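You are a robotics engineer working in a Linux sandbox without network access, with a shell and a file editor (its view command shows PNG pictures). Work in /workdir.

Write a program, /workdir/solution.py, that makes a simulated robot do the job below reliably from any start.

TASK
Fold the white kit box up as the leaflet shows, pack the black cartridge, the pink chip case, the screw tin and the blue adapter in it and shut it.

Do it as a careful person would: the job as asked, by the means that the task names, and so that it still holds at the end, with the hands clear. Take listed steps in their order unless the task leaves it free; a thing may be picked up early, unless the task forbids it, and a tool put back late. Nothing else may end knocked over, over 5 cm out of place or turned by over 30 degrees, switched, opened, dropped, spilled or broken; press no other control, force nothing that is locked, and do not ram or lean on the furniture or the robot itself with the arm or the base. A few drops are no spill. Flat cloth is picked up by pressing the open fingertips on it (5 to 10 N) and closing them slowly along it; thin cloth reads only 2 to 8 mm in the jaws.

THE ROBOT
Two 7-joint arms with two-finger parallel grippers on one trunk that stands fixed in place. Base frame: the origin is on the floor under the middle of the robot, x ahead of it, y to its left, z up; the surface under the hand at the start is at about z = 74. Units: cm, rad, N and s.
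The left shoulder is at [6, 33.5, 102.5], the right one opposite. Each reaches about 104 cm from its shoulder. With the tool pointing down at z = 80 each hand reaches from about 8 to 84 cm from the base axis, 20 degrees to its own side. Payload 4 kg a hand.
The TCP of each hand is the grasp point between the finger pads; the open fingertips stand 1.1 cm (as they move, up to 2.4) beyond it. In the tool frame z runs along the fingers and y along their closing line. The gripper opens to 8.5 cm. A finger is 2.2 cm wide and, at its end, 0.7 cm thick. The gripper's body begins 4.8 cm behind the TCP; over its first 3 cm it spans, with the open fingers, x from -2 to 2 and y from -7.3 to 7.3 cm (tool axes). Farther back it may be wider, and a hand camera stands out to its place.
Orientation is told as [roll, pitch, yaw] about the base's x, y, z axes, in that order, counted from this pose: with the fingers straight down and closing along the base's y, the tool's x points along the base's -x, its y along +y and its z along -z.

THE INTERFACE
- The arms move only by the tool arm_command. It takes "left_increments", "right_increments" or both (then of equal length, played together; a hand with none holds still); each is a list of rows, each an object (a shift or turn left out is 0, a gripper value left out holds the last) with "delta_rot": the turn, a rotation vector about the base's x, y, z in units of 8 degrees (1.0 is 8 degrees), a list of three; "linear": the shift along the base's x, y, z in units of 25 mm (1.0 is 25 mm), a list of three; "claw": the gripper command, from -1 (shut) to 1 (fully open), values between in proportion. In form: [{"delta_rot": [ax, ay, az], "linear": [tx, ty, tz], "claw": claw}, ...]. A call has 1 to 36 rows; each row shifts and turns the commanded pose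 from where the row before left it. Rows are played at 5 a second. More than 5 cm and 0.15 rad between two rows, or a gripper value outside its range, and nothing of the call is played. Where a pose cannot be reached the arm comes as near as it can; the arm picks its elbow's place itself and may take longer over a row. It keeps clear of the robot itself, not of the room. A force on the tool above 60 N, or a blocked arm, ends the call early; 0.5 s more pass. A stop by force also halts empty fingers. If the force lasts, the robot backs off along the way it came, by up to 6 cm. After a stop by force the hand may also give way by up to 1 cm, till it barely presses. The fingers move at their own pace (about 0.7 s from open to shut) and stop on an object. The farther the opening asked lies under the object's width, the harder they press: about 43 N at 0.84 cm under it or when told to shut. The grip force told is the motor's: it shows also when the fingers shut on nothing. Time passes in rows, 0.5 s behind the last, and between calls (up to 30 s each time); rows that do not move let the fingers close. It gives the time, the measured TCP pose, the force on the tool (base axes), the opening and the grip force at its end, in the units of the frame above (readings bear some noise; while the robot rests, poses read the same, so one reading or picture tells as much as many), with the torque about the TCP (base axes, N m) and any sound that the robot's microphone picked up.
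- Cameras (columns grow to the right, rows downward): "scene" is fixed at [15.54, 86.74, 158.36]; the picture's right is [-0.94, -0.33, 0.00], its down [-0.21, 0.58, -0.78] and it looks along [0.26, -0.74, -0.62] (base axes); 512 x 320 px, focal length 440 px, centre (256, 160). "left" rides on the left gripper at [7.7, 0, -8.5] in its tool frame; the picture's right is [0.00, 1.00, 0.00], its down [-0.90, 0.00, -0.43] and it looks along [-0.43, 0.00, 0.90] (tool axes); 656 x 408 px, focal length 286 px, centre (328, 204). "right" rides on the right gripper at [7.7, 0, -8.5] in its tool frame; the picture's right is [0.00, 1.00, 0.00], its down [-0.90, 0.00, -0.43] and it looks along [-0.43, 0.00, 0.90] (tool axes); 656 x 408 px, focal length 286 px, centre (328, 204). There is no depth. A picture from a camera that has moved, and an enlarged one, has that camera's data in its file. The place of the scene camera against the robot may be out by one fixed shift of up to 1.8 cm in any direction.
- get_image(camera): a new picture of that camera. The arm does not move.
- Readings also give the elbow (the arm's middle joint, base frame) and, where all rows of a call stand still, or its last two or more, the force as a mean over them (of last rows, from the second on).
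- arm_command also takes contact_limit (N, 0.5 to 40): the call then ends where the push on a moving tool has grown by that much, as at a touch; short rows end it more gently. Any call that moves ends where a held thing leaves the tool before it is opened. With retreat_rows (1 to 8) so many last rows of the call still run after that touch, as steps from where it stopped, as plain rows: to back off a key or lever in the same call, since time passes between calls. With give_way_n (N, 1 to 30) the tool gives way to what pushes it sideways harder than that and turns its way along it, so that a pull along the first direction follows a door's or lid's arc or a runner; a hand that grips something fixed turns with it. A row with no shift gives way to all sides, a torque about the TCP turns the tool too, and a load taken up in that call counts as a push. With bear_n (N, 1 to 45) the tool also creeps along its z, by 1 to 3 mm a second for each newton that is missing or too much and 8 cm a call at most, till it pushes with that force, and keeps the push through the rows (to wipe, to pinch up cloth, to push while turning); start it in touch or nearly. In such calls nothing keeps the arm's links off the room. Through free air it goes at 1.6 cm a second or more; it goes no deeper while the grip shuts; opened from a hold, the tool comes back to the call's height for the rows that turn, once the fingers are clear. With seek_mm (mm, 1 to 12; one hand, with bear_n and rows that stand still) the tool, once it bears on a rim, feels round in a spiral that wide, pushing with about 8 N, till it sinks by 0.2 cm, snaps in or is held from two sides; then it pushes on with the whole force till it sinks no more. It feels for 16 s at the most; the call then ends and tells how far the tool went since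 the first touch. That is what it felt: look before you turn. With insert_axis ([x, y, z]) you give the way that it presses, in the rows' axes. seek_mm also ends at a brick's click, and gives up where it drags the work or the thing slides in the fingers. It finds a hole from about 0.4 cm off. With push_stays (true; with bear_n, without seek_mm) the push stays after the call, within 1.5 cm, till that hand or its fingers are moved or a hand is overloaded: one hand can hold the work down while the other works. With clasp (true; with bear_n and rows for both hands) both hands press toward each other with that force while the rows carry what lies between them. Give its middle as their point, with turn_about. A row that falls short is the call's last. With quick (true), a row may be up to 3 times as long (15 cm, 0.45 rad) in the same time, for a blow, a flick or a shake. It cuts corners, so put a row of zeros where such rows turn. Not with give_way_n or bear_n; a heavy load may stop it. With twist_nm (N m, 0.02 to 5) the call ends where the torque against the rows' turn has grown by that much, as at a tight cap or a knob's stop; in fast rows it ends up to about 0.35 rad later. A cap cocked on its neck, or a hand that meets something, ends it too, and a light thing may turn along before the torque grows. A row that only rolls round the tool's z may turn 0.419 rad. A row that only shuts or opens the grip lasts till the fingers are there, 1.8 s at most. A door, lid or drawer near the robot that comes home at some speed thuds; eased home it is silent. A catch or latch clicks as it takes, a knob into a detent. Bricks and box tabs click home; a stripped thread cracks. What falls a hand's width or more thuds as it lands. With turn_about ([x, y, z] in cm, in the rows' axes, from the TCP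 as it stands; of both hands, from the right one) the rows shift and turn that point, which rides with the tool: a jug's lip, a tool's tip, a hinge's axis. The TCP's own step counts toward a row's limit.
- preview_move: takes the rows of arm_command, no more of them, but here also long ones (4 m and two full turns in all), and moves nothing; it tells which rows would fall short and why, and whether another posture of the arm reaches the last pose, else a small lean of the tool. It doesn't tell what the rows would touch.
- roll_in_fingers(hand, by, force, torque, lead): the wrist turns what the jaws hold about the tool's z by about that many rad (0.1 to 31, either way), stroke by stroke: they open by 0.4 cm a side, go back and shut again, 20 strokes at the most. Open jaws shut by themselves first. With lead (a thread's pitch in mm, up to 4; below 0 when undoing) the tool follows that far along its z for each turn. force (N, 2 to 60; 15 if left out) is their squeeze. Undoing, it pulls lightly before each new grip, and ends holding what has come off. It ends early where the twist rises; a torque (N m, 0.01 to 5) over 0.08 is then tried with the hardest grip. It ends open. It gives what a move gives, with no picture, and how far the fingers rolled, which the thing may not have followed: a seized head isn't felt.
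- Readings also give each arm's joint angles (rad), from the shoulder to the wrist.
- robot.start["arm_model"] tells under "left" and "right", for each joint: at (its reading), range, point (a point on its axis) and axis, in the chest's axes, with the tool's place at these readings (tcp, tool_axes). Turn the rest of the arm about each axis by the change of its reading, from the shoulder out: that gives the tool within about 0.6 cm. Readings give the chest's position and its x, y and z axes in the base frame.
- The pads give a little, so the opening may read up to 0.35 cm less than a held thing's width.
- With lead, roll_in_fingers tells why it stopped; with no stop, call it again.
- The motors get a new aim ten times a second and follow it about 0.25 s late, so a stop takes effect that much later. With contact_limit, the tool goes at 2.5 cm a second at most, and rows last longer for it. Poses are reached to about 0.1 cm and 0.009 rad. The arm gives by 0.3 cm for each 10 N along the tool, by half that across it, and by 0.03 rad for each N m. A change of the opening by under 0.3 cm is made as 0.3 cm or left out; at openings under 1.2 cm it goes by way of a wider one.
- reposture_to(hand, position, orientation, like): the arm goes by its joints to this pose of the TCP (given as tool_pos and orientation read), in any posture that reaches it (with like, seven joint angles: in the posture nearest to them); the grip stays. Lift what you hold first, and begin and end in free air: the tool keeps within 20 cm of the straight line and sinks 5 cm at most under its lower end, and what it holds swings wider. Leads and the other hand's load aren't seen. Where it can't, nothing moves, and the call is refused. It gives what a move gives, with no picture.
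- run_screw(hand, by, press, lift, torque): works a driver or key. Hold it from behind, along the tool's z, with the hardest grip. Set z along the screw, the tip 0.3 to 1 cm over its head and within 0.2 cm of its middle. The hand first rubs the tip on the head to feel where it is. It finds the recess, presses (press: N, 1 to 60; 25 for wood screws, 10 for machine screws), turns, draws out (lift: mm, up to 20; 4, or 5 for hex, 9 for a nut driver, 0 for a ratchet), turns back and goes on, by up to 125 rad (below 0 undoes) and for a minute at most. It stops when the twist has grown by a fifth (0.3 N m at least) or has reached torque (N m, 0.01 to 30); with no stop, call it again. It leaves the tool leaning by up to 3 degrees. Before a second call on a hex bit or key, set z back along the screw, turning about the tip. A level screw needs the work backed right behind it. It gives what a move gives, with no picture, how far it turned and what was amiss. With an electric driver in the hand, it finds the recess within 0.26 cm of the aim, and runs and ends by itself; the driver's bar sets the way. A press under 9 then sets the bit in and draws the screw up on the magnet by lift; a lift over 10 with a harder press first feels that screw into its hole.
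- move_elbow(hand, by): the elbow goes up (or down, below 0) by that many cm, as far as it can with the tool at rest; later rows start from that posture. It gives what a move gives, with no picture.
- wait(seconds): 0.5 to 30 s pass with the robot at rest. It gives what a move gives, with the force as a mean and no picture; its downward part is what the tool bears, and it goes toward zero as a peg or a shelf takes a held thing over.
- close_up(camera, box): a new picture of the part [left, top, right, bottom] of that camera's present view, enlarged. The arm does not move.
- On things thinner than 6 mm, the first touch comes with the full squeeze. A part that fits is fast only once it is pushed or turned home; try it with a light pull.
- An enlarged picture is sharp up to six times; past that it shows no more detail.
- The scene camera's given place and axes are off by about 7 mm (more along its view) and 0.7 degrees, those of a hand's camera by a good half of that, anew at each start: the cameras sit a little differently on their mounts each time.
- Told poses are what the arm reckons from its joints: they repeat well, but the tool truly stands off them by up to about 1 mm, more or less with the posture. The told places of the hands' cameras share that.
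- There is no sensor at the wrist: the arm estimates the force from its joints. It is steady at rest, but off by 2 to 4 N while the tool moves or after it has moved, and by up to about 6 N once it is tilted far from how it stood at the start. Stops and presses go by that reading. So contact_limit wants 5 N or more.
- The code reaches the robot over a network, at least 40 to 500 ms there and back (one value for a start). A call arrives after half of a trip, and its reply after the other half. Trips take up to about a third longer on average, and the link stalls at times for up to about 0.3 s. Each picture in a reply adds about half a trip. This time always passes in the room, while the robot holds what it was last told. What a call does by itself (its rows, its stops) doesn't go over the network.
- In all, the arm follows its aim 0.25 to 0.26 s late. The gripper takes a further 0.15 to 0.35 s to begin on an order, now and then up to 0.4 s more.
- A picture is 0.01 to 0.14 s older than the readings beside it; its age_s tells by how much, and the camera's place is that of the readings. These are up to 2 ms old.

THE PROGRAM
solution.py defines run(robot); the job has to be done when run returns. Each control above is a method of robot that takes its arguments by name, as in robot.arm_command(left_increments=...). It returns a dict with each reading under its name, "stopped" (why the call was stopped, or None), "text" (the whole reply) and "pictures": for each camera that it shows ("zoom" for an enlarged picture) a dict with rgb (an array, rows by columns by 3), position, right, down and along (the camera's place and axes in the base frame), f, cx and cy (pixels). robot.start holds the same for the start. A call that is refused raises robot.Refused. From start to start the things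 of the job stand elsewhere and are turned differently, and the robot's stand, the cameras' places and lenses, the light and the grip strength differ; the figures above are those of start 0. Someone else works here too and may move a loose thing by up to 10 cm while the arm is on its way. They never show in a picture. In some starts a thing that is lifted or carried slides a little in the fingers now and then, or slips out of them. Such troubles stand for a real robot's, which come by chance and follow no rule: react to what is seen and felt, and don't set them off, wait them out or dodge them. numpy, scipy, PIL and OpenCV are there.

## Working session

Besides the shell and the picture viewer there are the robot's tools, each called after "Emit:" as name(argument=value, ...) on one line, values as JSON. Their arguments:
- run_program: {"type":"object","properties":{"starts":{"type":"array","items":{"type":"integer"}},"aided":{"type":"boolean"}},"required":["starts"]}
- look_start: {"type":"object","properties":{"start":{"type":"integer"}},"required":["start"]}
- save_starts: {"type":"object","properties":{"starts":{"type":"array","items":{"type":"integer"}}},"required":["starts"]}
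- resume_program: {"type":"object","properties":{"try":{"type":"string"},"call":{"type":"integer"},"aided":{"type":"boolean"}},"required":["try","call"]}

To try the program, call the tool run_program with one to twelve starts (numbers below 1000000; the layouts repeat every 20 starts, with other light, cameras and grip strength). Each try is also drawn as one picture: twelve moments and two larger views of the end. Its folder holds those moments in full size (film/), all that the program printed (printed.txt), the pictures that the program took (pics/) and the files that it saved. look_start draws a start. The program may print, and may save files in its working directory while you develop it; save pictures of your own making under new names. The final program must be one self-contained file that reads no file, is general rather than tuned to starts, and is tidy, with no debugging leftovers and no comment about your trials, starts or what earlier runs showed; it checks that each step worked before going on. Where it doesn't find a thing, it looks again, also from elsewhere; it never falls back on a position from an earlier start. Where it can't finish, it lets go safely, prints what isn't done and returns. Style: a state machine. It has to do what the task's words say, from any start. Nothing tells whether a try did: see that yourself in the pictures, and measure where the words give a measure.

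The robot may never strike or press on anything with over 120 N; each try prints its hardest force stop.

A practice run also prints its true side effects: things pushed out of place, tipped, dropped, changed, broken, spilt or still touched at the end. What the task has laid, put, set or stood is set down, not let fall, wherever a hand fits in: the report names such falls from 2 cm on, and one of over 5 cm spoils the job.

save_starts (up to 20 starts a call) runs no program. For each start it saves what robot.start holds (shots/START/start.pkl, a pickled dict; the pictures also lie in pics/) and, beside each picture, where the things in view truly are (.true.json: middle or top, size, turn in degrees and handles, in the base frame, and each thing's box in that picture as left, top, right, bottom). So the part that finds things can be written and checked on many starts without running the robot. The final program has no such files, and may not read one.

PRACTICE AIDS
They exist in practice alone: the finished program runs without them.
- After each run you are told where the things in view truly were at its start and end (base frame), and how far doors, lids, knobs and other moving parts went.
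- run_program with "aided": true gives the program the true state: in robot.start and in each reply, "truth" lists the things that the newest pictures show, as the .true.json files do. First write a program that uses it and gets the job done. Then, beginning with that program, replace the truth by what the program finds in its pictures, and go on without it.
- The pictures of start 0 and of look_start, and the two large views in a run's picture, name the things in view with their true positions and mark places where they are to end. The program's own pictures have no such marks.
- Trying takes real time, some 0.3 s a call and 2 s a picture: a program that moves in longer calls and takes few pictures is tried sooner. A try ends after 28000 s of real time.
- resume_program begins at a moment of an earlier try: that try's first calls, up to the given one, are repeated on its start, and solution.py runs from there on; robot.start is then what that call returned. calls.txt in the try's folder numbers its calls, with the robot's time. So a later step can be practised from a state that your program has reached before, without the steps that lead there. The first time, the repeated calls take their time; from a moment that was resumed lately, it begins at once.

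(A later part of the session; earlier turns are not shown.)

```bash
cd /workdir && cat src/6_stance.py
```

```text
# ------------------------------------------------------------------------------------- folding

def rim(size, angle):
    """(along, z) of a panel's outer face, `size` from its crease, at this angle."""
    return size * heading(angle) + CARD / 2 * heading(angle - 90) + [0, CARD / 2]


class Stance:
    """Both hands, shut, on a line across a crease: one pushes from outside, one holds the box.

    A hand is led by the lower edge of the face that it turns to the other hand, through points
    (distance along the line, height, lean, distance to the left of the line).
    """

    def __init__(self, arms, box, name, pusher):
        self.arms, self.box, self.name, self.line = arms, box, name, LINES[name][0]
        self.pusher, self.holder = pusher, OTHER[pusher]
        self.frame = box.pose.copy()
        self.shift = self.table = 0.0       # what the pusher has felt of the true edge and table
        self.ground = 0.0                   # the height to which it has to be sent to touch the table
        self.above = self.hold = self.idle = None

    @property
    def outward(self):
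        return np.r_[heading(self.frame[2] + self.line[2]), 0]

    def pose(self, hand, along, z, lean=0.0, across=0.0):
        sign = 1 if hand == self.pusher else -1
        z = max(z - FINGER * sin(lean), FINGER * abs(sin(lean)) + min(z, -0.03)) + self.ground * (sign > 0)
        return line_pose(self.frame, self.line, along + self.shift + sign * FINGER * cos(lean), z, lean, across,
                         90 - 90 * sign)

    def lead(self, hand, points, step=0.6, dwell=0.0):
        self.arms.move({hand: [self.pose(hand, *point) for point in points]}, step, dwell)

    def push(self, points, counter=0.0, step=0.6, dwell=0.0):
        """Lead the pusher, while the holder bears `counter` cm against it to keep the box in place."""
        holds = [self.hold + np.r_[amount * self.outward, 0, 0, 0] for amount in np.broadcast_to(counter, len(points))]
        self.arms.move({self.pusher: [self.pose(self.pusher, *point) for point in points], self.holder: holds}, step, dwell)

    def lag(self):
        """How far the pusher is kept outside the place that it was sent to."""
        return (self.arms.tip(self.pusher) - self.arms.pose[self.pusher][:3]) @ self.outward

    def rise(self):
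        return self.arms.tip(self.pusher)[2] - self.table

    def span(self):
        return (self.arms.tip(self.pusher) - self.arms.tip(self.holder)) @ self.outward

    def load(self, hand):
        return self.arms.force(hand) - self.idle[hand]

    def approach(self, pusher_at, holder_at, height=HOVER):
        self.hover(self.pose(self.pusher, pusher_at, height), self.pose(self.holder, holder_at, height), height)

    def hover(self, pusher_pose, holder_pose, height):
        self.above = {self.pusher: pusher_pose, self.holder: holder_pose}
        self.arms.travel(self.above, height, np.mean([pose[1] for pose in self.above.values()]))

    def withdraw(self, height):
        """Go back up to where the hands came from, and open the fingers so that the cameras see between them."""
        self.arms.lift(HOVER)
        self.arms.move({hand: [within_reach(hand, altered(pose, z=height, gap=FULL_GAP))] for hand, pose in self.above.items()},
                       dwell=0.8, exact=False)

    def descend(self, pusher_point, holder_point):
        """Come down to these points, in the box's frame as it has last been seen."""
        self.frame = self.box.pose.copy()
        self.come_down({self.pusher: self.pose(self.pusher, *pusher_point), self.holder: self.pose(self.holder, *holder_point)})

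    def come_down(self, goals):
        self.arms.move({hand: [altered(goal, z=goal[2] + 4)] for hand, goal in goals.items()})
        self.arms.lower(goals, touch=14)
        self.idle = {hand: self.arms.force(hand) for hand in HANDS}

    def bear_down(self, force, pusher_at=None):
        """Press the box onto the table with the holder; the pusher feels for the table meanwhile."""
        now = self.arms.pose[self.holder]
        touching = CARD + FINGER * sin(now[4])
        self.hold = altered(now, z=touching - force / 19)
        paths = {self.holder: [self.hold]}
        if pusher_at is not None:
            paths[self.pusher] = [self.pose(self.pusher, pusher_at, -0.4)]
        self.arms.move(paths, step=0.5, dwell=0.4)
        felt = self.load(self.holder)[2]
        if felt < 0.4 * force:
            raise Trouble('the holding hand does not bear on the box')
        self.hold[2] = touching - force / 19 * np.clip(force / felt, 0.75, 1.5)
        if pusher_at is not None:
            self.table = self.ground = min(self.arms.tip(self.pusher)[2], 0.05)
            if self.arms.tip(self.pusher)[2] > 0.3:
                raise Trouble('the pushing hand stands on something')

    def skim(self, along):
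        """Slide the pusher to this place, and send it lower until it does touch the table there."""
        for _ in range(4):
            self.push([(along, 0)], step=0.4, dwell=0.2)
            if self.rise() < 0.05 or self.ground < -0.5:
                return
            self.ground -= min(self.rise(), 0.25)

    def feel_edge(self, edge):
        """Slide the pusher against the blank's edge and take over where it really is."""
        for depth in (0.7, 1.3):
            self.skim(edge + 0.6)
            self.push([(edge - depth, 0)], 0.4, step=0.4, dwell=0.2)
            if self.lag() > 0.35:
                self.shift += self.lag() - depth
                return
        raise Trouble('the edge of the blank is not where it was seen')

    def lift_edge(self, crease, size, angle, dwell, eased=1.5):
        """Press against the edge of a flat panel and take it up by friction, pressing harder each time that it slips.

        `eased` is how far the pusher is sent past the edge once that is off the table. Returns the
        span of the hands while the panel lay flat.
        """
        self.feel_edge(crease + size)
        angles = np.linspace(0, angle, 9)[1:]
        sink = 0.2 + 2 * np.clip(self.rise(), 0, 0.25)      # in some postures the tip rides up under load
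        for more in (0.0, 0.25, 0.5):
            if sink + more > 0.35:
                self.push([(crease + size + 0.5, 0), (crease + size + 0.4, -0.2)], step=0.4, dwell=0.2)
            self.push([(crease + size - 1.5 - more, -sink - more)], 0.55 * (1.5 + more), step=0.4, dwell=0.2)
            flat = self.span()
            depths = np.interp(angles, [3, 10], [1.5 + more, eased + more])
            self.push([rim(size, a) + [crease - depth, -0.05] for a, depth in zip(angles, depths)], 0.5 * depths,
                      step=0.5, dwell=dwell)
            if self.lag() > 0.2:
                return flat
            self.let_down(crease, size, angle)
        raise Trouble('the edge of the blank slips off the finger')

    def let_down(self, crease, size, angle):
        """Let a lifted edge spring back, and wait outside it."""
        self.push([rim(size, 0.8 * angle) + [crease + 0.2, 0], rim(size, 0.4 * angle) + [crease + 1.1, 0],
                   (crease + size + 1.1, 0)], step=0.9)

    def fold_side(self):
        """Fold a side up from its present angle, and so far over that it springs back to its place."""
        size, angle, over = SIDE_HEIGHT, self.box.angle[self.name], 157
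        if angle < 12:
            self.lift_edge(0, size, 40, 0.8)
            self.let_down(0, size, 40)
            angle = 16
        low = size * sin(16)
        angles = np.linspace(min(angle, 85), 90, 8)
        firm = np.interp(angles, [30, 70], [1.0, 0.4])
        start = rim(size, angles[0]) - [0, low]
        self.push([start + [0.6, 0]] + [rim(size, a) - [f, low] for a, f in zip(angles, firm)], np.r_[0, firm / 2])
        self.push([rim(size - low, a) for a in np.linspace(100, over, 6)], dwell=4.0)
        self.push([rim(size - low, a) for a in np.linspace(over, 100, 4)] + [(2.8, size - 0.7), (2.8, 8)], step=1.2)

    def fold_ear(self, end, side_angle):
        """Swing in the ear at one end (1 or -1) of a standing side."""
        def behind(angle, height=1.45):
            reach, normal = np.interp(angle, [60, 130], [4.3, 3.7]), np.abs(heading(angle))
            clear = CARD / 2 + max(normal @ [FINGER, 0.65], normal @ [0.72, 1.25])
            along = 1.3 * cos(side_angle) - reach * sin(angle) + clear * cos(angle)
            return along - FINGER, height, 8, end * (EAR_U + reach * cos(angle) + clear * sin(angle))
        self.push([behind(-25, 8), behind(-25, 8), behind(-25, 2)], step=3.5)
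        self.push([behind(a) for a in np.linspace(0, 147, 11)], step=1.3, dwell=2.4)
        self.push([behind(a) for a in np.linspace(125, 50, 4)] + [behind(50, 8)], step=2.2)

    def crease_wall_top(self):
        """Lift the front edge, then push it in by a measured way: any less breaks no crease, any more the wrong one."""
        size = WALL + WALL_TOP + INNER_WALL
        flat = self.lift_edge(FLOOR_U, size, 24, 0.2, eased=1.0)
        for _ in range(9):
            if flat - self.span() > 1.28:
                break
            self.arms.move({self.pusher: [self.arms.pose[self.pusher] - np.r_[0.15 * self.outward, 0, 0, 0]]}, dwell=0.4)
        self.let_down(FLOOR_U, size, 24)

    def curl_front_wall(self):
        """Raise the front wall, with its inner half curled over ahead of it."""
        edge = FLOOR_U + WALL + WALL_TOP + INNER_WALL
        self.push([(edge, 0), (edge - 0.8, 0)], [0, 0.4], step=0.4, dwell=0.2)
        # For each leg: the depth of the push, and keys of front wall's angle, curl and reach on the inner wall.
        legs = [(0.85, [(0, 20, 2.0), (0, 30, 2.4), (0, 40, 2.6), (0, 50, 2.7)]),
                (0.7, [(2, 60, 2.6), (4, 70, 2.6), (8, 78, 2.6)]),
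                (0.5, [(15, 80, 2.5), (25, 82, 2.5), (35, 84, 2.5)]),
                (0.2, [(45, 85, 2.6), (55, 87, 2.6), (65, 89, 2.6), (74, 92, 2.6)])]
        for depth, keys in legs:
            self.push([np.array(curl_point(*key)) - [depth, 0] for key in keys], 0.7 * (depth - 0.2), dwell=0.2)

    def right_front_wall(self):
        """Stand up a curled front wall that has sprung back, and slide over its top."""
        self.push([(12, 2.6), (9, 3.4), (7.4, 3.9)], 0.2, dwell=0.2)
        self.push([(7.3, 4.5), (6.9, 4.85), (5.9, 4.9)], 0.2, step=0.3, dwell=0.2)

    def lock_front_wall(self):
        """Turn the inner wall down over the ears and draw it forward until its tabs snap in."""
        def draw(points, counter, step, dwell):
            self.push([(along - 2 * FINGER, z, -lean) for along, z, lean in points], -counter, step, dwell)
        self.push([(5.0, 5.2)], step=0.5)
        draw([(7.2, 4.3, 0)], 0, 0.5, 0.4)
        draw([(7.2, 4.45, 0), (4.7, 4.4, 0), (4.3, 3.2, 0), (4.4, 2.0, 0)], 0.1, 0.6, 0.2)
        self.hold[2] -= 0.45
        draw([(4.9, 1.1, 0), (5.4, 0.7, 0)], 0.6, 0.5, 0.8)
        draw([(6.2, 0.65, 4)], 0.9, 0.3, 0.6)
        clicks, ground = self.arms.clicks, self.ground
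        for more in (0.0, 0.4, 0.8):
            for along, counter in ((7.0, 1.2), (7.8, 1.5), (8.4, 1.7), (9.0, 1.85)):
                draw([(along + more, 0.65, 8)], counter + more / 3, 0.3, 0.6)
                self.ground = ground - 0.6 * max(self.arms.tip(self.pusher)[2] - self.arms.pose[self.pusher][2], 0)
            self.ground = ground
            draw([(5.5, 0.7, 8)], 0.3, 0.5, 0.2)
            if self.arms.clicks >= clicks + 2:
                break
        self.hold[2] += 0.45
        draw([(5.0, 7.0, 0), (8.1, 5.5, 0)], 0.3, 1.0, 0.2)
        draw([(8.1, 3.8, 0)], 0.3, 0.3, 0.6)
        draw([(8.1, 8.0, 0)], 0.0, 1.0, 0.0)

    def brace(self):
        """Set the holder on the front wall's rim, so that the tray neither slides nor tips."""
        self.lead(self.holder, [(-6.85, 4.95, 30), (-6.35, 3.95, 30)], step=0.5, dwell=0.4)
        if self.load(self.holder)[2] < 8:
            raise Trouble('the bracing hand has missed the front wall')

    def release_brace(self):
        self.lead(self.holder, [(-7.25, 5.15, 30), (-8.5, 7.0, 25), (-11.5, 8.0, 5)], step=1.0)

    def raise_lid(self):
        """Lift the lid by the flap's raised edge, then crease its own fold and the back wall's from behind."""
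        def go(points, step=0.6, dwell=0.0):
            self.lead(self.pusher, [(*point, lean) for point, lean in points], step, dwell)

        def edge(slope, flap):
            return flap_edge(0.15 * slope, 0.85 * slope, flap) - [0.3, low], 0
        rest = min(self.box.angle['lid flap'], 50)
        low = flap_edge(0, 0, rest)[1] - 0.05
        go([(edge(0, rest)[0] + [1.1, 0], 0)] + [edge(0, flap) for flap in np.linspace(rest, 52, 4)], 0.4, 0.2)
        go([edge(slope, flap) for slope, flap in ((5, 55), (12, 56), (20, 56), (30, 54), (40, 48), (48, 42))], 0.7, 0.2)
        go([(lid_point(8, 46, LID + 0.5), 15), (lid_point(9, 52, 12), 28)] + [(lid_point(8, lid, 12), 35) for lid in (62, 69)],
           1.0, 0.2)
        go([(lid_point(back, 76 - back, reach), 35) for back, reach in ((6, 9), (4, 6), (2, 3))] + [((12.5, 0), 32)], 1.0)
        go([((12.1, 0), 22), ((10.5, 0), 22)], 0.4, 0.4)
        # Keys of the back wall's angle, the depth of the push, how far it bears below the lid's crease, and the lean.
        keys = ((20, 1.3, 0.3, 22), (32, 1.1, 0.4, 24), (45, 0.8, 0.6, 26), (60, 0.6, 0.8, 26), (75, 0.5, 0.8, 20), (90, 0.5, 0.8, 10))
        go([(lid_point(back, 0, -below) - [depth, 0], lean) for back, depth, below, lean in keys[:2]], 0.5, 0.2)
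        go([(lid_point(back, 0, -below) - [depth, 0], lean) for back, depth, below, lean in keys[2:]], dwell=3.0)
        go([(lid_point(70, 0, -0.8), 20), (lid_point(50, 0, -0.8), 35), ((16, 4), 35), ((17, 12), 20)], 1.0)

    def at_wing(self, u, angle, reach, z, gap, lean=WING_LEAN):
        """The pusher's pose with its fingers on both sides of a wing that stands at this angle, its crease at `u`."""
        side = np.sign(self.line[2])
        line = u, side * LID_V, side * (90 + angle)
        return altered(line_pose(self.frame, line, reach, z, lean, facing=180), gap=gap)

    def on_lid(self, reach):
        """(u, z) in the middle of the lid's card, `reach` from its crease, as the lid has last been seen."""
        back, lid = self.box.angle['back wall'], self.box.angle['lid']
        return lid_point(back, lid, reach) - CARD / 2 * heading(back + lid - 90)

    def swing_wing(self):
        """Take a wing of the standing lid between the fingers and turn it in, as far as the inner finger has room."""
        arms, hand, rest = self.arms, self.pusher, self.box.angle[self.name]
        (upright, _), (u, z) = self.on_lid(0), self.on_lid(9.4)
        arms.lower({hand: self.at_wing(u, rest, 2.4, z, 5.0)})
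        arms.move({hand: [self.at_wing((u + upright) / 2, rest, 2.4, z, 5.0), self.at_wing(upright, rest, 2.4, z, 3.5)]}, dwell=0.4)
        arms.set_gap(hand, 0.1)
        arms.move({hand: [self.at_wing(upright, angle, 2.4, z, 0.1) for angle in np.linspace(rest, 108, 12)]}, dwell=3.0)
        arms.move({hand: [self.at_wing(upright, angle, 2.4, z, 0.1) for angle in np.linspace(100, 66, 5)]})
        arms.set_gap(hand, 2.8)
        arms.move({hand: [self.at_wing(upright, 66, 6.0, z + 4, 2.8)]}, step=1.0)

    def press_wing(self):
        """Slide the open fingers over the lid's edge and its half-folded wing, and press the two together."""
        arms, hand = self.arms, self.pusher
        u, z = self.on_lid(9.4)
        arms.move({hand: [self.at_wing(u - 1.5, 0, 6.5, z + 4, 2.8), self.at_wing(u - 1.5, -20, 5.0, z, 2.8)]})
        keys = ((-1.3, -20, 2.2), (-1.5, -20, 1.0), (-1.5, -15, -0.5), (-1.3, 0, -2.2))
        arms.move({hand: [self.at_wing(u + ahead, angle, reach, z, 2.8) for ahead, angle, reach in keys]}, step=0.5, dwell=0.2)
        arms.move({hand: [self.at_wing(u - 0.8, 0, -2.2, z, 1.25)]}, dwell=4.0)
        arms.move({hand: [self.at_wing(u - 1.3, 0, -2.2, z, 2.8)]}, dwell=0.6)
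        arms.move({hand: [self.at_wing(u - 1.3, 0, 3.5, z + 1, 2.8)]}, step=0.8)

    def bring_lid_over(self, back, lid):
        """Push the lid over next to its crease until the back wall stands, and bear on that corner."""
        def go(points, step=0.6, dwell=0.0):
            self.lead(self.pusher, [(*point, lean) for point, lean in points], step, dwell)
        go([(lid_point(back, lid, 1) + [2, 0.3], 35), (lid_point(back, lid + 6, 1), 35)], 0.8)
        keys = ((55, 48, 0.3, 35), (62, 48, 0.3, 32), (70, 48, 0.3, 30), (80, 52, 0.4, 30), (90, 52, 0.4, 30))
        go([(lid_point(b, max(l, lid), 1) - [depth, 0], lean) for b, l, depth, lean in keys if b > back], dwell=0.4)
        go([(lid_point(90, 60, 1.6) - [0.3, 0], 30)], 0.3, 0.4)
        self.roll_lid(60)

    def roll_lid(self, lid):
        """Tilt the pusher, whose end lies flat across the lid's crease, and with it the lid."""
        self.lead(self.pusher, [(*(lid_point(90, lid, 1.6) - [0.5, 1.25]), 90 - lid)], 0.4, 0.4)

    def tuck_flap(self, rest):
        """With the holder, bend the flap in by its edge; rubbing along that edge lets the lid slide down."""
        tips = [flap_edge(90, 72, flap) for flap in np.linspace(rest, 106, 7)]
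        points = [(u + CARD / 2, max(z - 1.4, FRONT_RIM[1] + 0.35)) for u, z in tips]
        self.lead(self.holder, [np.add(points[0], [-1.5, 0])] + points, 0.5, 0.2)
        self.roll_lid(83)
        u, z = points[-1]
        self.lead(self.holder, [(u, z, 0, 2.0), (u - 0.3, z, 0, -1.0), (-7.5, 5.4, 0, -1.0), (-8, 9)], 0.5)

    def press_lid(self):
        self.lead(self.holder, [(-3.5, 9), (-3.5, 6), (-3.5, 4.2)], dwell=2.0)
        self.lead(self.pusher, [(7, 6.5, 30), (8, HOVER, 15)], 0.8, 0.4)
        self.lead(self.holder, [(-3.5, 7), (-6, HOVER)], dwell=2.0)
```

```bash
cd /workdir && cat src/5_plan.py; cat src/dev.py; cat v/resm.py; cat /tmp/m2.py; cat build
```

```text
# ------------------------------------------------------------------------------------ planning

HOVER = 12.0            # fingertips travel at this height while the lid is down
HIGH_HOVER = 22.0       # and at this one while it is up
ARM_ROOM = 12.0         # between the middle lines of the two arms
WING_LEAN = -30.0       # keeps a hand that works on a wing clear of the flap

# A job for both hands on one line: the line's origin (u, v) and direction in the box frame, then pairs of
# poses (distance along the line, height, lean, distance to its left, turn) of the pushing hand and of the holding one.
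LINES = {'front wall': ((0, 0, 180), [((18.7, HOVER, 0), (-4.6, HOVER, 0)), ((19.5, 0, 0), (-4.6, 0, 20)),
                                      ((12, 5, 0), (-4.6, 0, 20)), ((3.2, 2, 0), (-4.6, 0, 20)),
                                      ((7, HOVER, 0), (-4.6, HOVER, 20))]),
         'lid flap': ((FLAP_U, 0, 0), [((5.6, HOVER, 0), (-9.6, HOVER, 0)), ((5.8, 0, 0), (-9.6, 0, 20)),
                                       ((0, 2, 0), (-9.6, 0, 20))]),
         'lid': ((0, 0, 0), [((31, HOVER, 0), (-8, HOVER, 0)), ((31, 0, 0), (-7.8, 4, 30)), ((15.5, 2, 35), (-7.8, 4, 30)),
                             ((15.3, 12, 25), (-7.8, 4, 30))]),
         'shutting': ((0, 0, 0), [((18, HIGH_HOVER, 0), (-9, HIGH_HOVER, 0)), ((15.4, 4, 35), (-7.8, 4, 30)),
                                  ((7.5, 5, 10), (-7, 5, 0))])}
for _side in HANDS:
    _foot = (0, SIDE[_side] * FLOOR_V, SIDE[_side] * 90)
    LINES[_side + ' side'] = (_foot, [((6.5, HOVER, 0), (-9.3, HOVER, 0)), ((6.6, 0, 0), (-9.2, 0, 25)),
                                      ((-1.5, 2, 0), (-9.2, 0, 25))])
    LINES[_side + ' ears'] = (_foot, [((4.1, HOVER, 0), (-9.3, HOVER, 0))] + [
        ((along, z, 8, end * across), (-9.2, 0, 25)) for end in (1, -1) for along, z, across in ((3.4, 8, 10.3), (1, 1.4, 11.4),
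                                                                                                 (-3.9, 1.4, 8))])
    LINES[_side + ' lid wing'] = (_foot, [((2, HIGH_HOVER, 0, -11 * SIDE[_side], 180), (-9.3, HIGH_HOVER, 0))] + [
        ((along, 13, WING_LEAN, -u * SIDE[_side], 180 + turn * SIDE[_side]), (-9.2, 0, 25))
        for along, u, turn in ((4, 11, -20), (2, 10, 12), (1.3, 8.7, 44), (0.2, 8, 76), (-1.2, 8, 108))])
TRAY_LINES = ('left ears', 'right ears', 'front wall')
LID_LINES = ('lid flap', 'lid', 'packing', 'shutting')
WING_LINES = ('left lid wing', 'right lid wing', 'packing')
GATES = [(-2.5, 14.5), (-2.5, -14.5), (-13.0, 0.0)]     # where a part may be lifted to go over a wall

# Areas are lists of rectangles (u from, u to, half width).
TRAY_AREA = [(-11, 13, 10.3)]
LID_AREA = [(12, 25, 12.5), (25, 29.5, 8.5)]
BLANK_AREA = [(-17.5, 13, 13.5)] + LID_AREA
SIDE_FINGER_AREA = [(-1.8, 1.8, 16.6)]
FRONT_FINGER_AREA = [(-20.3, -16, 2)]
LID_FINGER_AREA = [(5, 15, 12.5), (29, 33, 2.2)]
HAND_AREA = [(-6, 1, 18), (29, 36, 4)]      # to be kept clear of things that are not the job's


def line_pose(box_pose, line, along, z, lean=0.0, across=0.0, facing=0.0):
    """The pose of a shut hand on a line, its camera standing out along it (or back, with facing 180)."""
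    box_pose = np.asarray(box_pose, float)
    point = placed(box_pose, placed(line, (along, across, z)))
    azimuth = box_pose[..., 2] + line[2] + facing
    return np.concatenate([point, np.stack([azimuth, lean + 0 * azimuth, 0 * azimuth], -1)], -1)


def footprint(box):
    return TRAY_AREA + LID_AREA * int(box.lid_down()) if box.front_locked() else BLANK_AREA


def area_points(area, spacing=2.0):
    grids = [np.meshgrid(np.linspace(first, last, int((last - first) / spacing) + 2),
                         np.linspace(-half, half, int(2 * half / spacing) + 2)) for first, last, half in area]
    return np.concatenate([np.stack(grid, -1).reshape(-1, 2) for grid in grids])


def area_distance(area, points):
    """From points (u, v) to the nearest of an area's rectangles."""
    u, v = points[..., 0], np.abs(points[..., 1])
    return np.min([np.hypot(np.maximum(np.maximum(first - u, u - last), 0), np.maximum(v - half, 0))
                   for first, last, half in area], 0)


def part_outline(name, pose):
    """Points round a part's top; its pose's turn is the direction of its length."""
    width, size, height = PARTS[name][0]
    ring = heading(np.arange(0, 361, 45.0))
    if name != ROUND_PART:
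        ring = np.round(ring)
    return placed(pose, along_path(np.c_[ring * [size / 2, width / 2], np.full(9, height)], 1.0))


def clearance(poses, points, held=0.0):
    """Least room between these points and an upright hand that comes down into each of these poses.

    `held` is the length of a part between the fingers.
    """
    poses = np.atleast_2d(poses)[:, None]
    x, y = np.moveaxis(local(poses[..., [0, 1, 3]], points), -1, 0)
    y, half, rise = np.abs(y), poses[..., 5] / 2, points[:, 2] - poses[..., 2]
    # from which height on, x from and to, half width
    solids = [(-0.1, -FINGER, FINGER, half + 1.3), (2.8, -2, 2, half + 2.3), (5.5, -2, 2, 7.3), (10, -5.3, 10.3, 4.6)]
    solids += [(-0.7, -held / 2, held / 2, half + 0.45)] * (held > 0)
    room = [np.where(rise > z, np.maximum(np.maximum(first - x, x - last), y - wide), 99) for z, first, last, wide in solids]
    return np.min(room, (0, 2))


def follow_part(grip, name, part):
    """A planned grip, moved to where the part is now seen."""
    turn = 0 if name == ROUND_PART else wrap(part[2] - grip[3], 90)
    return altered(grip, x=part[0], y=part[1], azimuth=grip[3] + turn)


class Planner:
    """Chooses hands, grips, ways and places by what the arms can reach and by what stands about."""

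    def __init__(self, arms, box, parts, table):
        self.arms, self.box, self.parts, self.table = arms, box, parts, table

    def effort(self, box_pose, name):
        """How awkward a job is with the left hand pushing, and with the right."""
        if name == 'packing':
            poses = np.array([line_pose(box_pose, (*slot, 180), 0, 6) for _, slot in PARTS.values()])
            return np.array([sum(self.arms.strain(hand, poses).max(0) for hand in HANDS)] * 2)
        line, pairs = LINES[name]
        costs = []
        for pusher in HANDS:
            holder = OTHER[pusher]
            poses = {pusher: np.array([line_pose(box_pose, line, *key) for key, _ in pairs]),
                     holder: np.array([line_pose(box_pose, line, *key, facing=180) for _, key in pairs])}
            crossing = (wrist_of(poses['right'][1]) - wrist_of(poses['left'][1]))[..., 1]
            costs.append(sum(self.arms.strain(hand, poses[hand]).max(0) for hand in HANDS)
                         + 2 * np.maximum(ARM_ROOM - room_between(poses).min(0), 0)
                         + 0.2 * np.maximum(40 - roll_room(pusher, poses[pusher]).min(0), 0) * ('wing' in name)
                         + 0.2 * np.maximum(crossing - 4, 0) + 0.002 * crossing)
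        return np.array(costs)

    def pusher(self, name):
        return HANDS[self.effort(self.box.pose, name).argmin()]

    def awkwardness(self, hand, poses):
        return np.max(self.arms.strain(hand, poses) + 0.05 * np.maximum(35 - roll_room(hand, poses), 0))

    def in_the_way(self, name, goal, finger_area):
        """Whether a loose part lies where the box slides to its goal, or where the fingers then work."""
        box, outline = self.box, part_outline(name, self.parts[name])

        def touches(area, pose):
            return area_distance(area, local(pose[..., None, :], outline)).min(-1) < 0.1
        slides = length(goal - box.pose) > 0
        passed = [touches(footprint(box), box.pose + share * (goal - box.pose)) & slides for share in (0.25, 0.5, 0.75, 1)]
        return np.any(passed + [touches(area, goal) for area in [finger_area] if area], 0) & (not box.holds(self.parts[name]))

    def box_pose(self, lines, finger_area):
        """The pose nearest to the box's own in which these lines are in easy reach and have room."""
        box = self.box
        if all(self.effort(box.pose, name).min() < 1 for name in lines):
            return box.pose
        steps = np.meshgrid(np.arange(-21, 12.1, 1.5), np.arange(-22, 22.1, 2.0), np.arange(-84, 84.1, 7.0))
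        steps = np.stack(steps, -1).reshape(-1, 3)
        goals = box.pose + steps
        stays = length(steps) == 0
        cost = 0.1 * length(steps[:, :2]) + 0.04 * np.abs(steps[:, 2]) - stays
        cost += 3 * sum(np.maximum(self.effort(goals, name).min(0) - 0.5 - 0.5 * stays, 0) for name in lines)
        feet = box.points()
        feet = feet[feet[:, 2] < 0.5][::6, :2]
        cost += 5 * np.maximum(self.table.front - placed(goals[:, None], feet)[..., 0].min(1), 0) * ~stays
        cost += sum(4.0 * self.in_the_way(name, goals, finger_area) for name in self.parts)
        best = np.union1d(np.argsort(cost)[:1500], np.flatnonzero(stays))
        covered = [(goals[best], footprint(box) + HAND_AREA[:1 + box.lid_down()] * int(box.front_locked())),
                   (box.pose + steps[best] / 2, footprint(box))]
        cost = cost[best] + sum(0.7 * self.table.taken(placed(poses[:, None], area_points(area))).sum(1)
                                for poses, area in covered)
        cost, best = np.sort(cost)[:40], best[np.argsort(cost)[:40]]
        cost += [self.awkwardness(*self.slide(goal)[:2]) for goal in goals[best]] * ~stays[best]
        return goals[best[cost.argmin()]]

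    def slide(self, goal):
        """The hand that takes the box by a wall, its poses on the way to the goal, and its opening when shut."""
        if self.box.front_locked():
            walls, gap = [(FRONT_RIM[0], 0, 90)], 0.85
        else:
            walls, gap = [(0, SIDE[side] * FLOOR_V, 0) for side in HANDS], 0.1
        poses = np.linspace(self.box.pose, goal, 6)
        options = [(hand, line_pose(poses, wall, 0, 2.6, facing=facing)) for hand, wall, facing in product(HANDS, walls, (0, 180))]
        hand, path = min(options, key=lambda option: self.awkwardness(*option) - 0.002 * SIDE[option[0]] * option[1][0, 1])
        path[:, 5] = 3.8
        return hand, path, gap

    def obstacles(self, name):
        """Points on all that stands near a part or the box, but for that part."""
        box, things = self.box, self.table.things
        near = np.minimum(length(things[:, :2] - self.parts[name][:2]), length(things[:, :2] - box.pose[:2])) < 25
        return np.concatenate([placed(box.pose, box.points()), things[near]]
                              + [part_outline(other, part) for other, part in self.parts.items() if other != name])

    def way(self, name, hand, grip, goals, points):
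        """The best way between these points on which a held part gets low over the table to one of the goals: (cost, poses)."""
        (u, v), pose = local(self.box.pose, grip), self.box.pose
        back = 36 if self.box.lid_down() else 21
        front = -14 if self.box.front_locked() else -23
        detours = [[]] + [detour for side in (1, -1) for detour in (
            [(u, 15 * side)], [(u, 20 * side)], [(back, 19 * side)], [(front, 15 * side)],
            [(back, v), (back, 19 * side)], [(front, v), (front, 15 * side)])]
        options = []
        for goal, detour, lift in product(goals, detours, (1.0, 2.7)):
            corners = [grip[:2]] + [placed(pose, corner) for corner in detour] + [goal]
            way = np.array([altered(grip, x=x, y=y, z=grip[2] + lift) for x, y in corners])
            options.append((self.awkwardness(hand, way) + 0.02 * length(np.diff(corners, axis=0)).sum() + 0.2 * (lift - 1), way))
        best = np.inf, None
        for cost, way in sorted(options, key=lambda option: option[0]):
            if cost < best[0]:
                cost += 5 * max(0.8 - clearance(along_path(way, 2)[1:], points, PARTS[name][0][1]).min(), 0)
                best = min(best, (cost, way), key=lambda option: option[0])
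        return best

    def gates(self):
        return placed(self.box.pose, GATES)

    def grip(self, name, goals, for_packing):
        """The best way to take a part that is to go to one of these goals: (cost, hand, pose, width gripped)."""
        box, part, size, points = self.box, self.parts[name], PARTS[name][0], self.obstacles(name)
        options = []
        for offset in range(0, 360, 30 if name == ROUND_PART else 180 if for_packing else 90):
            width = size[offset // 90 % 2]
            grips = [np.r_[part[:2], GRIP_HEIGHT, part[2] + offset, 0, width + spare] for spare in (2.2, 1.3)]
            rooms = np.minimum(clearance(grips, points), 0.6)
            for hand, lean in product(HANDS, (0,) if for_packing else (0, -15, -30, 15)):
                grip = grips[rooms.argmax()] + [0, 0, FINGER * abs(sin(lean)), 0, lean, 0]
                cost = 10 * (0.6 - rooms.max()) + 0.1 * abs(lean) + 0.02 * max(SIDE[hand] * (box.pose[1] - part[1]), 0)
                cost += for_packing * (self.awkwardness(hand, line_pose(box.pose, (*PARTS[name][1], 180), 0, 6))
                                       + 0.001 * abs(wrap(grip[3] - box.pose[2] - 180)))
                options.append((cost, self.awkwardness(hand, grip), hand, grip, width))
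        best = np.inf,
        for cost, least, hand, grip, width in sorted(options, key=lambda option: option[0] + option[1])[:10]:
            if cost + least < best[0]:
                cost += self.way(name, hand, altered(grip, gap=width - 0.9), goals, points)[0]
                best = min(best, (cost, hand, grip, width), key=lambda option: option[0])
        return best

    def slot(self, name):
        """The part's place in the box: its own, or the nearest one with room if that is taken."""
        (width, size, _), slot = PARTS[name]
        pose = self.box.pose
        spots = slot + np.stack(np.meshgrid(np.arange(-7, 7.1, 0.25), np.arange(-8, 8.1, 0.25)), -1).reshape(-1, 2)
        spots = spots[(np.abs(spots[:, 0] - 0.3) + size / 2 < 6.2) & (np.abs(spots[:, 1]) + width / 2 < 5.6)]
        poses = np.c_[placed(pose, spots), np.tile([GRIP_HEIGHT + CARD, pose[2] + 180, 0, width], (len(spots), 1))]
        others = [part_outline(other, part) for other, part in self.parts.items() if other != name]
        room = clearance(poses, np.concatenate(others), size) if others else 1
        return poses[np.argmin(length(spots - slot) + 10 * np.maximum(0.6 - room, 0)), :2]

    def parking(self, name, goal):
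        """The nearest free spot for a part, clear of the work that is still to come with the box at this goal."""
        box, part = self.box, self.parts[name]
        offsets = np.stack(np.meshgrid(*[np.arange(-30, 30.1, 1.0)] * 2), -1).reshape(-1, 2)
        spots = part[:2] + offsets
        fingers = LID_FINGER_AREA + (SIDE_FINGER_AREA + FRONT_FINGER_AREA) * (not box.front_locked())
        room = [area_distance(footprint(box), local(pose, spots)) for pose in np.linspace(box.pose, goal, 5)]
        room += [area_distance(fingers, local(goal, spots)), spots[:, 0] - self.table.front + 1]
        room += [length(spots - pose[:2]) - 5 for other, pose in self.parts.items() if other != name]
        cost = length(offsets) + 30 * np.maximum(4.5 - np.min(room, 0), 0)
        cost += 10 * self.table.taken(spots[:, None] + area_points([(-4, 4, 4)])).sum(1)
        cost += 20 * (local(goal, spots)[:, 1] * local(box.pose, part)[1] < 0)
        cost += 10 * np.min([self.arms.strain(hand, np.c_[spots + [2, 0], np.zeros((len(spots), 4))]) for hand in HANDS], 0)
        return spots[cost.argmin()]


# ---------------- dev logging
import pickle, time
TRUTH = {}; LOG = []; DEV = {'n': 0, 'last': {}, 'verbose': VERBOSE}
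AB = {'left side':'SL','right side':'SR','left front ear':'fl','right front ear':'fr','left back ear':'bl','right back ear':'br','front wall':'F','wall top':'T','inner wall':'I','back wall':'B','lid':'L','left lid wing':'wl','right lid wing':'wr','lid flap':'fp'}
def take_truth(r):
    for t in r.get('truth') or []:
        TRUTH[t['name'].replace('white kit box', '').strip() or 'box'] = t
def changes(key='last'):
    last = DEV.setdefault(key, {}); o = ''
    for n, a in AB.items():
        if n in TRUTH and abs(TRUTH[n]['now'] - last.get(n, 0)) > 1.5:
            last[n] = TRUTH[n]['now']; o += f' {a}={last[n]:.0f}'
    for n in ['box'] + list(PARTS):
        if n in TRUTH:
            t = TRUTH[n]; q = np.r_[t['centre'], t['yaw'] / 5, t.get('tilt', 0) / 5]
            if n not in last or np.abs(q - last[n]).max() > 0.35:
                last[n] = q; o += f" {n.split()[0]}({q[0]:.1f} {q[1]:.1f} {q[2]-74:.1f} y{wrap(t['yaw']+90):.0f}" + (f" t{t['tilt']}" if t.get('tilt') else '') + ')'
    return o
def note(*a): DEV['file'].write(' '.join(map(str, a)) + '\n'); DEV['file'].flush()
class Spy:
    def __init__(s, robot):
        s.r = robot; s.Refused = robot.Refused; s.start = robot.start
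        if 'left_tool_pos' not in s.start: s.start = robot.wait(seconds=0.5)
        take_truth(robot.start); s.keep('start', s.start, {})
    def keep(s, name, r, k):
        e = {a: b for a, b in r.items() if a not in ('pictures', 'arm_model')}
        e.update(wall=time.time(), call=DEV['n'], what=name, state=DEV.get('state'), pictures={c: {a: b for a, b in p.items() if a != 'rgb'} for c, p in r.get('pictures', {}).items()})
        LOG.append(e)
    def __getattr__(s, name):
        def f(**k):
            DEV['n'] += 1
            r = getattr(s.r, name)(**k); take_truth(r); s.keep(name, r, k)
            if name == 'arm_command':
                o = f"#{DEV['n']}"; job = DEV.get('job'); P = job.box.pose if job and job.box.pose is not None else np.zeros(3)
                for h in HANDS:
                    if h + '_increments' in k:
                        ax = Rotation.from_euler('xyz', r[h + '_orientation']).as_matrix() @ TOOL_DOWN
                        p = np.array(r[h + '_tool_pos']) + ax[:, 2] * tip_beyond_tcp(r[h + '_grip_width']); q = local(P, p); F = local(P * [0, 0, 1], r[h + '_force'])
                        o += f" {h[0].upper()}[{q[0]:.1f} {q[1]:.1f} {p[2]-74:.2f}|{F[0]:.0f} {F[1]:.0f} {r[h + '_force'][2]:.0f}" + (f"|w{r[h + '_grip_width']} {r[h + '_grip_force']:.0f}N" if r[h + '_grip_width'] > .05 else '') + (f"|j7 {np.degrees(r[h + '_joint angles'][6]):.0f}" if p[2] > 84 else '') + ']'
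                ex = [l for l in r['text'].split('\n') if l and not l.startswith(('clock', 'left_', 'right_', 'chest', 'left joints', 'right joints', 'stops so far', 'truth'))]
                note(o, changes(), *(['  !', str(ex)[:300]] if ex else []))
            elif (c := changes()): note(f"#{DEV['n']} {name}", c)
            return r
        return f
def spy_eyes(job):
    eyes = job.eyes
    def report(tag, t0):
        b = job.box
        if b.pose is None: return note('   ~', tag, 'no box')
        o = f"   ~{tag} #{DEV['n']} {time.process_time()-t0:.1f}s q{DEV.get('q', 0):.2f} box({b.pose[0]:.1f} {b.pose[1]:.1f} {wrap(b.pose[2]):.1f})"
        last = DEV.setdefault('est', {})
        for n, a in AB.items():
            if abs(b.angle[n] - last.get(n, 0)) > 1.5:
                last[n] = b.angle[n]; o += f' {a}={b.angle[n]:.0f}' + (f"/{TRUTH[n]['now']:.0f}" if n in TRUTH else '')
        for n, p in job.parts.items():
            if n in eyes.in_sight:
                if n in TRUTH:
                    e = length(p[:2] - TRUTH[n]['centre'][:2]); a = 0 if n == ROUND_PART else wrap(p[2] - TRUTH[n]['yaw'] - 90, 180)
                    if e > 0.45 or abs(a) > 6: o += f" BAD {n.split()[0]} {e:.2f} {a:.0f}"
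                if n not in last or length(p[:2] - last[n]) > 0.5:
                    last[n] = p[:2].copy(); o += f" {n.split()[0]}({p[0]:.1f} {p[1]:.1f} {p[2]:.0f})"
        o += ' sight ' + ''.join(n[:2] + ',' for n in PARTS if n in eyes.in_sight)
        note(o)
    def wrapf(name):
        f = getattr(eyes, name)
        def g(*a, **k):
            t0 = time.process_time()
            LOG.append({'what': 'eyes.' + name, 'call': DEV['n'], 'args': a, 'pose': None if job.box.pose is None else job.box.pose.copy(), 'angle': dict(job.box.angle),
                        'parts': {n: p.copy() for n, p in job.parts.items()}, 'mounts': {h: m.copy() for h, m in eyes.mounts.items()}, 'wood': dict(eyes.wood)})
            try: return f(*a, **k)
            finally: report(name, t0)
        setattr(eyes, name, g)
    wrapf('look'); wrapf('survey')
    adopt, slid = eyes.adopt, eyes.has_slid
    def adopt2(match):
        DEV['q'] = match.quality(3); return adopt(match)
    def slid2(hand, name, before):
        now = eyes.hold_picture(hand, name)
        l = cv2.matchTemplate(now, before[26:-26, 26:-26], cv2.TM_CCOEFF_NORMED)
        note('   ~slid', np.array(np.unravel_index(l.argmax(), l.shape)) - 26, f'{l.max():.2f} {l[18:-18, 18:-18].max():.2f}')
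        return l.max() > l[18:-18, 18:-18].max() + 0.15
    eyes.adopt = adopt2; eyes.has_slid = slid2
def run(robot):
    DEV['file'] = open('log.txt', 'w')
    job = DEV['job'] = Job(Spy(robot))
    spy_eyes(job)
    def wrapped(name, f):
        def g():
            DEV['state'] = name
            if name != 'decide': note(f"== {name} {job.subject if isinstance(job.subject, str) else np.round(job.subject, 1) if isinstance(job.subject, np.ndarray) else job.subject and job.subject[0]} #{DEV['n']} t={job.arms.reading['clock']:.0f}")
            if STOP and STOP(job, name): raise SystemExit
            try: return f()
            except Trouble as t: note('!! ', t); raise
            finally:
                if name != 'decide' and VERBOSE: print(f"#{DEV['n']} {name}:{changes('state')}" if False else f"#{DEV['n']} {name}:{changes('st')}")
        return g
    job.states = {n: wrapped(n, f) for n, f in job.states.items()}
    try: job.run()
    except SystemExit: pass
    finally:
        pickle.dump(LOG, open('log.pkl', 'wb')); print('calls', DEV['n'], 'clock', job.arms.reading['clock'])
"""resm.py more.py 'STATE' RUN...: dev solution that resumes any of these runs at the first STATE (or RUN:CALL); prints the calls"""
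import sys,pickle,subprocess,os,re,numpy as np
f=lambda d:{k:np.round(v,4).tolist() for k,v in d.items()}
S=[]
for run in sys.argv[3:]:
    if ':' in run: run,call=run.split(':'); call=int(call)
    else: call=int(re.search(r'== '+sys.argv[2]+r'.*#(\d+)',open(f'/workdir/runs/{run}/log.txt').read()).group(1))
    L=pickle.load(open(f'/workdir/runs/{run}/log.pkl','rb'))
    e=[e for e in L if e['what'].startswith('eyes.') and e['call']>=call][0]
    r=[x for x in L if 'left_tool_pos' in x and x['call']<=call][-1]
    S.append(dict(key=list(r['left_tool_pos'])+list(r['right_tool_pos']),pose=np.round(e['pose'],3).tolist(),angle=f(e['angle']),parts=f(e['parts']),mounts=f(e['mounts']),wood=f(e['wood']),front=float([x for x in L if x['what']=='eyes.look'][0]['pose'][0]-19)))
    print(run,call)
src=f'''
_init = Job.__init__
def _resumed(self, robot):
    _init(self, robot)
    r = self.arms.reading
    e = min({S}, key=lambda e: length(np.r_[r['left_tool_pos'], r['right_tool_pos']] - e['key']))
    self.box.pose = np.array(e['pose']); self.box.angle = e['angle']
    self.parts.update({{k: np.array(v) for k, v in e['parts'].items()}})
    for h, m in e['mounts'].items(): self.eyes.mounts[h][:] = m
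    self.eyes.wood.update(e['wood'])
    t = self.eyes.table; t.front = e['front']; t.taken = lambda p: np.zeros(p.shape[:-1], bool)
    first = [globals().get('FIRST', 'decide')]
    self.states['survey'] = lambda: first.pop() if first and first[0] != 'survey' else self.survey()
Job.__init__ = _resumed
'''+open(sys.argv[1]).read()
open('/tmp/extra.py','w').write(src); subprocess.run(['/workdir/build','dev','/tmp/extra.py'],env=dict(os.environ,V='0'))
STOP = lambda job, name: job.tried['survey'] > 1 or job.tried['shut the lid'] > 1 or job.tried['raise the lid'] > 2
Job.packed = lambda self, name: True
#!/bin/bash
# ./build final | stub | dev  [extra file]
cd /workdir
case $1 in
 final) cat src/[1-7]_*.py > solution.py;;
 stub) (cat src/[1-35-7]_*.py; echo "VERBOSE=${V:-0}; STOP=None"; cat src/stub.py src/dev.py $2) > solution.py;;
 dev) (cat src/[1-7]_*.py; echo "VERBOSE=${V:-0}; STOP=None"; cat src/dev.py $2) > solution.py;;
esac
python3 -m py_compile solution.py && python3 -c "import solution"
```

```bash
cd /workdir && python3 v/resm.py /tmp/m2.py 'fold a wing' 071_start64 071_start62 071_start67 && ls runs | tail -8 && diff keep/src072/6_stance.py src/6_stance.py | head -80
```

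```text
071_start64 140
071_start62 138
071_start67 160
072_start85
072_start86
072_start87
072_start88
072_start89
073_start64
074_start64
075_start64
16c16
<         self.arms, self.box, self.line = arms, box, LINES[name][0]
---
>         self.arms, self.box, self.name, self.line = arms, box, name, LINES[name][0]
55c55,58
<         self.above = {hand: self.pose(hand, along, height) for hand, along in ((self.pusher, pusher_at), (self.holder, holder_at))}
---
>         self.hover(self.pose(self.pusher, pusher_at, height), self.pose(self.holder, holder_at, height), height)
> 
>     def hover(self, pusher_pose, holder_pose, height):
>         self.above = {self.pusher: pusher_pose, self.holder: holder_pose}
67c70,72
<         goals = {self.pusher: self.pose(self.pusher, *pusher_point), self.holder: self.pose(self.holder, *holder_point)}
---
>         self.come_down({self.pusher: self.pose(self.pusher, *pusher_point), self.holder: self.pose(self.holder, *holder_point)})
> 
>     def come_down(self, goals):
135,136c140,142
<     def fold(self, size, angle, over, dwell):
<         """Fold a panel up from its present angle, and so far over that it springs back to its place."""
---
>     def fold_side(self):
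>         """Fold a side up from its present angle, and so far over that it springs back to its place."""
>         size, angle, over = SIDE_HEIGHT, self.box.angle[self.name], 157
146c152
<         self.push([rim(size - low, a) for a in np.linspace(100, over, 6)], dwell=dwell)
---
>         self.push([rim(size - low, a) for a in np.linspace(100, over, 6)], dwell=4.0)
221c227
<         """Lift the lid by its edge, then crease its own fold and the back wall's from behind."""
---
>         """Lift the lid by the flap's raised edge, then crease its own fold and the back wall's from behind."""
225,236c231,244
<         def edge(angle, lean, drop, depth=0.0):
<             return lid_point(0.15 * angle, 0.85 * angle, LID + 0.15) - drop * heading(90 - lean) - [depth, 0], lean
<         go([((FLAP_U + 3, 0), 0), ((FLAP_U - 0.3, 0), 0)], dwell=0.2)
<         go([edge(angle, 0, 0.3, 0.5) for angle in (5, 10, 15, 20, 25)], 0.7)
<         go([edge(35, 0, 0.4, 0.4), edge(45, 5, 0.6, 0.3)], 0.7)
<         go([edge(52, 15, 1.5), edge(60, 28, 1.8)] + [(lid_point(8, lid, 12), 35) for lid in (62, 69)], 1.0, 0.2)
<         go([(lid_point(back, 76 - back, reach), 35) for back, reach in ((6, 9), (4, 6), (2, 3), (1, 1.3))], 1.0, 0.2)
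<         go([(lid_point(back, lid, 1.3) - [0.3, 0], 35) for back, lid in ((10, 68), (20, 62), (30, 58), (42, 55), (55, 52))],
<            dwell=1.6)
<         go([(lid_point(35, 45, 1.3), 35), ((12.6, 3), 35), ((12.6, 1.3), 35)], 0.8)
<         go([(lid_point(back, 0, -0.8) - [0.5, 0], lean) for back, lean in ((30, 35), (45, 35), (60, 30), (75, 20), (90, 10))],
<            dwell=3.0)
---
>         def edge(slope, flap):
>             return flap_edge(0.15 * slope, 0.85 * slope, flap) - [0.3, low], 0
>         rest = min(self.box.angle['lid flap'], 50)
>         low = flap_edge(0, 0, rest)[1] - 0.05
>         go([(edge(0, rest)[0] + [1.1, 0], 0)] + [edge(0, flap) for flap in np.linspace(rest, 52, 4)], 0.4, 0.2)
>         go([edge(slope, flap) for slope, flap in ((5, 55), (12, 56), (20, 56), (30, 54), (40, 48), (48, 42))], 0.7, 0.2)
>         go([(lid_point(8, 46, LID + 0.5), 15), (lid_point(9, 52, 12), 28)] + [(lid_point(8, lid, 12), 35) for lid in (62, 69)],
>            1.0, 0.2)
>         go([(lid_point(back, 76 - back, reach), 35) for back, reach in ((6, 9), (4, 6), (2, 3))] + [((12.5, 0), 32)], 1.0)
>         go([((12.1, 0), 22), ((10.5, 0), 22)], 0.4, 0.4)
>         # Keys of the back wall's angle, the depth of the push, how far it bears below the lid's crease, and the lean.
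>         keys = ((20, 1.3, 0.3, 22), (32, 1.1, 0.4, 24), (45, 0.8, 0.6, 26), (60, 0.6, 0.8, 26), (75, 0.5, 0.8, 20), (90, 0.5, 0.8, 10))
>         go([(lid_point(back, 0, -below) - [depth, 0], lean) for back, depth, below, lean in keys[:2]], 0.5, 0.2)
>         go([(lid_point(back, 0, -below) - [depth, 0], lean) for back, depth, below, lean in keys[2:]], dwell=3.0)
238a247,280
>     def at_wing(self, u, angle, reach, z, gap, lean=WING_LEAN):
>         """The pusher's pose with its fingers on both sides of a wing that stands at this angle, its crease at `u`."""
>         side = np.sign(self.line[2])
>         line = u, side * LID_V, side * (90 + angle)
>         return altered(line_pose(self.frame, line, reach, z, lean, facing=180), gap=gap)
> 
>     def on_lid(self, reach):
>         """(u, z) in the middle of the lid's card, `reach` from its crease, as the lid has last been seen."""
>         back, lid = self.box.angle['back wall'], self.box.angle['lid']
>         return lid_point(back, lid, reach) - CARD / 2 * heading(back + lid - 90)
> 
>     def swing_wing(self):
>         """Take a wing of the standing lid between the fingers and turn it in, as far as the inner finger has room."""
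>         arms, hand, rest = self.arms, self.pusher, self.box.angle[self.name]
>         (upright, _), (u, z) = self.on_lid(0), self.on_lid(9.4)
>         arms.lower({hand: self.at_wing(u, rest, 2.4, z, 5.0)})
>         arms.move({hand: [self.at_wing((u + upright) / 2, rest, 2.4, z, 5.0), self.at_wing(upright, rest, 2.4, z, 3.5)]}, dwell=0.4)
>         arms.set_gap(hand, 0.1)
>         arms.move({hand: [self.at_wing(upright, angle, 2.4, z, 0.1) for angle in np.linspace(rest, 108, 12)]}, dwell=3.0)
```

Emit:
resume_program(try="071_start64", call=140, aided=true)

```text
start 64: the program ran to its end; ended at 432 s after 58 calls; force stops 0; side effects: kit box is still touched; kit box lid is still touched; kit box left dust is still touched; picture: runs/076_start64/film.png
truly, at the start (base frame, cm): white kit box middle [44.4, 4.5, 74.1], turned -88.0 degrees; black cartridge middle [71.3, 33.9, 74.9], turned 173.0 degrees; white kit box inside top [44.6, 4.5, 74.3], turned -88.0 degrees; pink chip case middle [64.7, 25.0, 75.0], turned -37.0 degrees; screw tin middle [61.4, -12.4, 75.0], turned -100.0 degrees; blue adapter middle [40.3, -19.2, 74.8], turned -72.0 degrees; white kit box left side middle [44.1, 15.3, 74.1], turned to 0.0 degrees (shut 90.0, open 0.0); white kit box left back ear middle [53.6, 15.6, 74.1], turned to 0.0 degrees (shut 90.0, open 0.0); white kit box left front ear middle [34.3, 15.0, 74.1], turned to -0.0 degrees (shut 90.0, open 0.0); white kit box left lid wing middle [63.0, 15.0, 74.1], turned to 0.0 degrees (shut 90.0, open 0.0); white kit box right side middle [44.8, -6.3, 74.1], turned to 0.0 degrees (shut 90.0, open 0.0); white kit box back wall middle [54.0, 4.9, 74.1], turned to -0.0 degrees (shut 90.0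, open 0.0); white kit box right front ear middle [35.0, -6.6, 74.1], turned to -0.0 degrees (shut 90.0, open 0.0); white kit box right back ear middle [54.3, -5.9, 74.1], turned to 0.0 degrees (shut 90.0, open 0.0); fire button middle [37.5, -29.5, 75.4], turned -90.0 degrees; joystick cover middle [49.5, -33.0, 76.3], turned -88.0 degrees
truly, at the end (base frame, cm): white kit box middle [38.5, 0.9, 74.1], turned -66.0 degrees; black cartridge middle [71.3, 33.9, 74.9], turned 173.0 degrees; white kit box inside top [38.6, 0.9, 74.3], turned -66.0 degrees; pink chip case middle [64.7, 25.0, 75.0], turned -37.0 degrees; screw tin middle [61.4, -12.4, 75.0], turned -100.0 degrees; blue adapter middle [40.3, -19.2, 74.8], turned -72.0 degrees; white kit box left lid wing middle [44.9, 11.0, 84.5], turned to 162.5 degrees (shut 90.0, open 0.0); white kit box inner wall middle [32.3, -1.8, 76.4], turned to 92.2 degrees (shut 90.0, open 0.0); white kit box right side middle [42.0, -7.1, 76.3], turned to 88.9 degrees (shut 90.0, open 0.0); white kit box wall top middle [32.0, -2.0, 78.5], turned to 86.8 degrees (shut 90.0, open 0.0); white kit box front wall middle [31.7, -2.1, 76.3], turned to 89.3 degrees (shut 90.0, open 0.0); white kit box lid flap middle [47.3, 4.7, 92.5], turned to 32.4 degrees (shut 90.0, open 0.0); white kit box lid middle [48.0, 5.1, 84.2], turned to 43.3 degrees (shut 90.0, open 0.0); white kit box right back ear middle [47.7, -1.9, 76.3], turned to 85.3 degrees (shut 90.0, open 0.0); white kit box back wall middle [46.6, 4.4, 75.7], turned to 46.3 degrees (shut 90.0, open 0.0); white kit box left side middle [35.0, 8.8, 76.3], turned to 88.9 degrees (shut 90.0, open 0.0)
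truly, parts that move: white kit box left side turns from 90 (shut) to 0 (open) degrees: 0 at the start, 0 to 90.3 on the way, 88.9 at the end; white kit box left back ear turns from 90 (shut) to 0 (open) degrees: 0 at the start, 0 to 90 on the way, 85.3 at the end; white kit box left front ear turns from 90 (shut) to 0 (open) degrees: -0 at the start, -0 to 89.5 on the way, 89.5 at the end; white kit box left lid wing turns from 90 (shut) to 0 (open) degrees: 0 at the start, -0.1 to 162.5 on the way, 162.5 at the end; white kit box right side turns from 90 (shut) to 0 (open) degrees: 0 at the start, 0 to 90.3 on the way, 88.9 at the end; white kit box back wall turns from 90 (shut) to 0 (open) degrees: -0 at the start, -0.2 to 90.6 on the way, 46.3 at the end; white kit box right front ear turns from 90 (shut) to 0 (open) degrees: -0 at the start, -0 to 89.5 on the way, 89.5 at the end; white kit box right back ear turns from 90 (shut) to 0 (open) degrees: 0 at the start, 0 to 90 on the way, 85.3 at the end
fold a wing: a move was stopped (stopped in row 7 (left hand): the held thing left the tool; the commanded pose is now the measured one)
calls 58 clock 432.0
```

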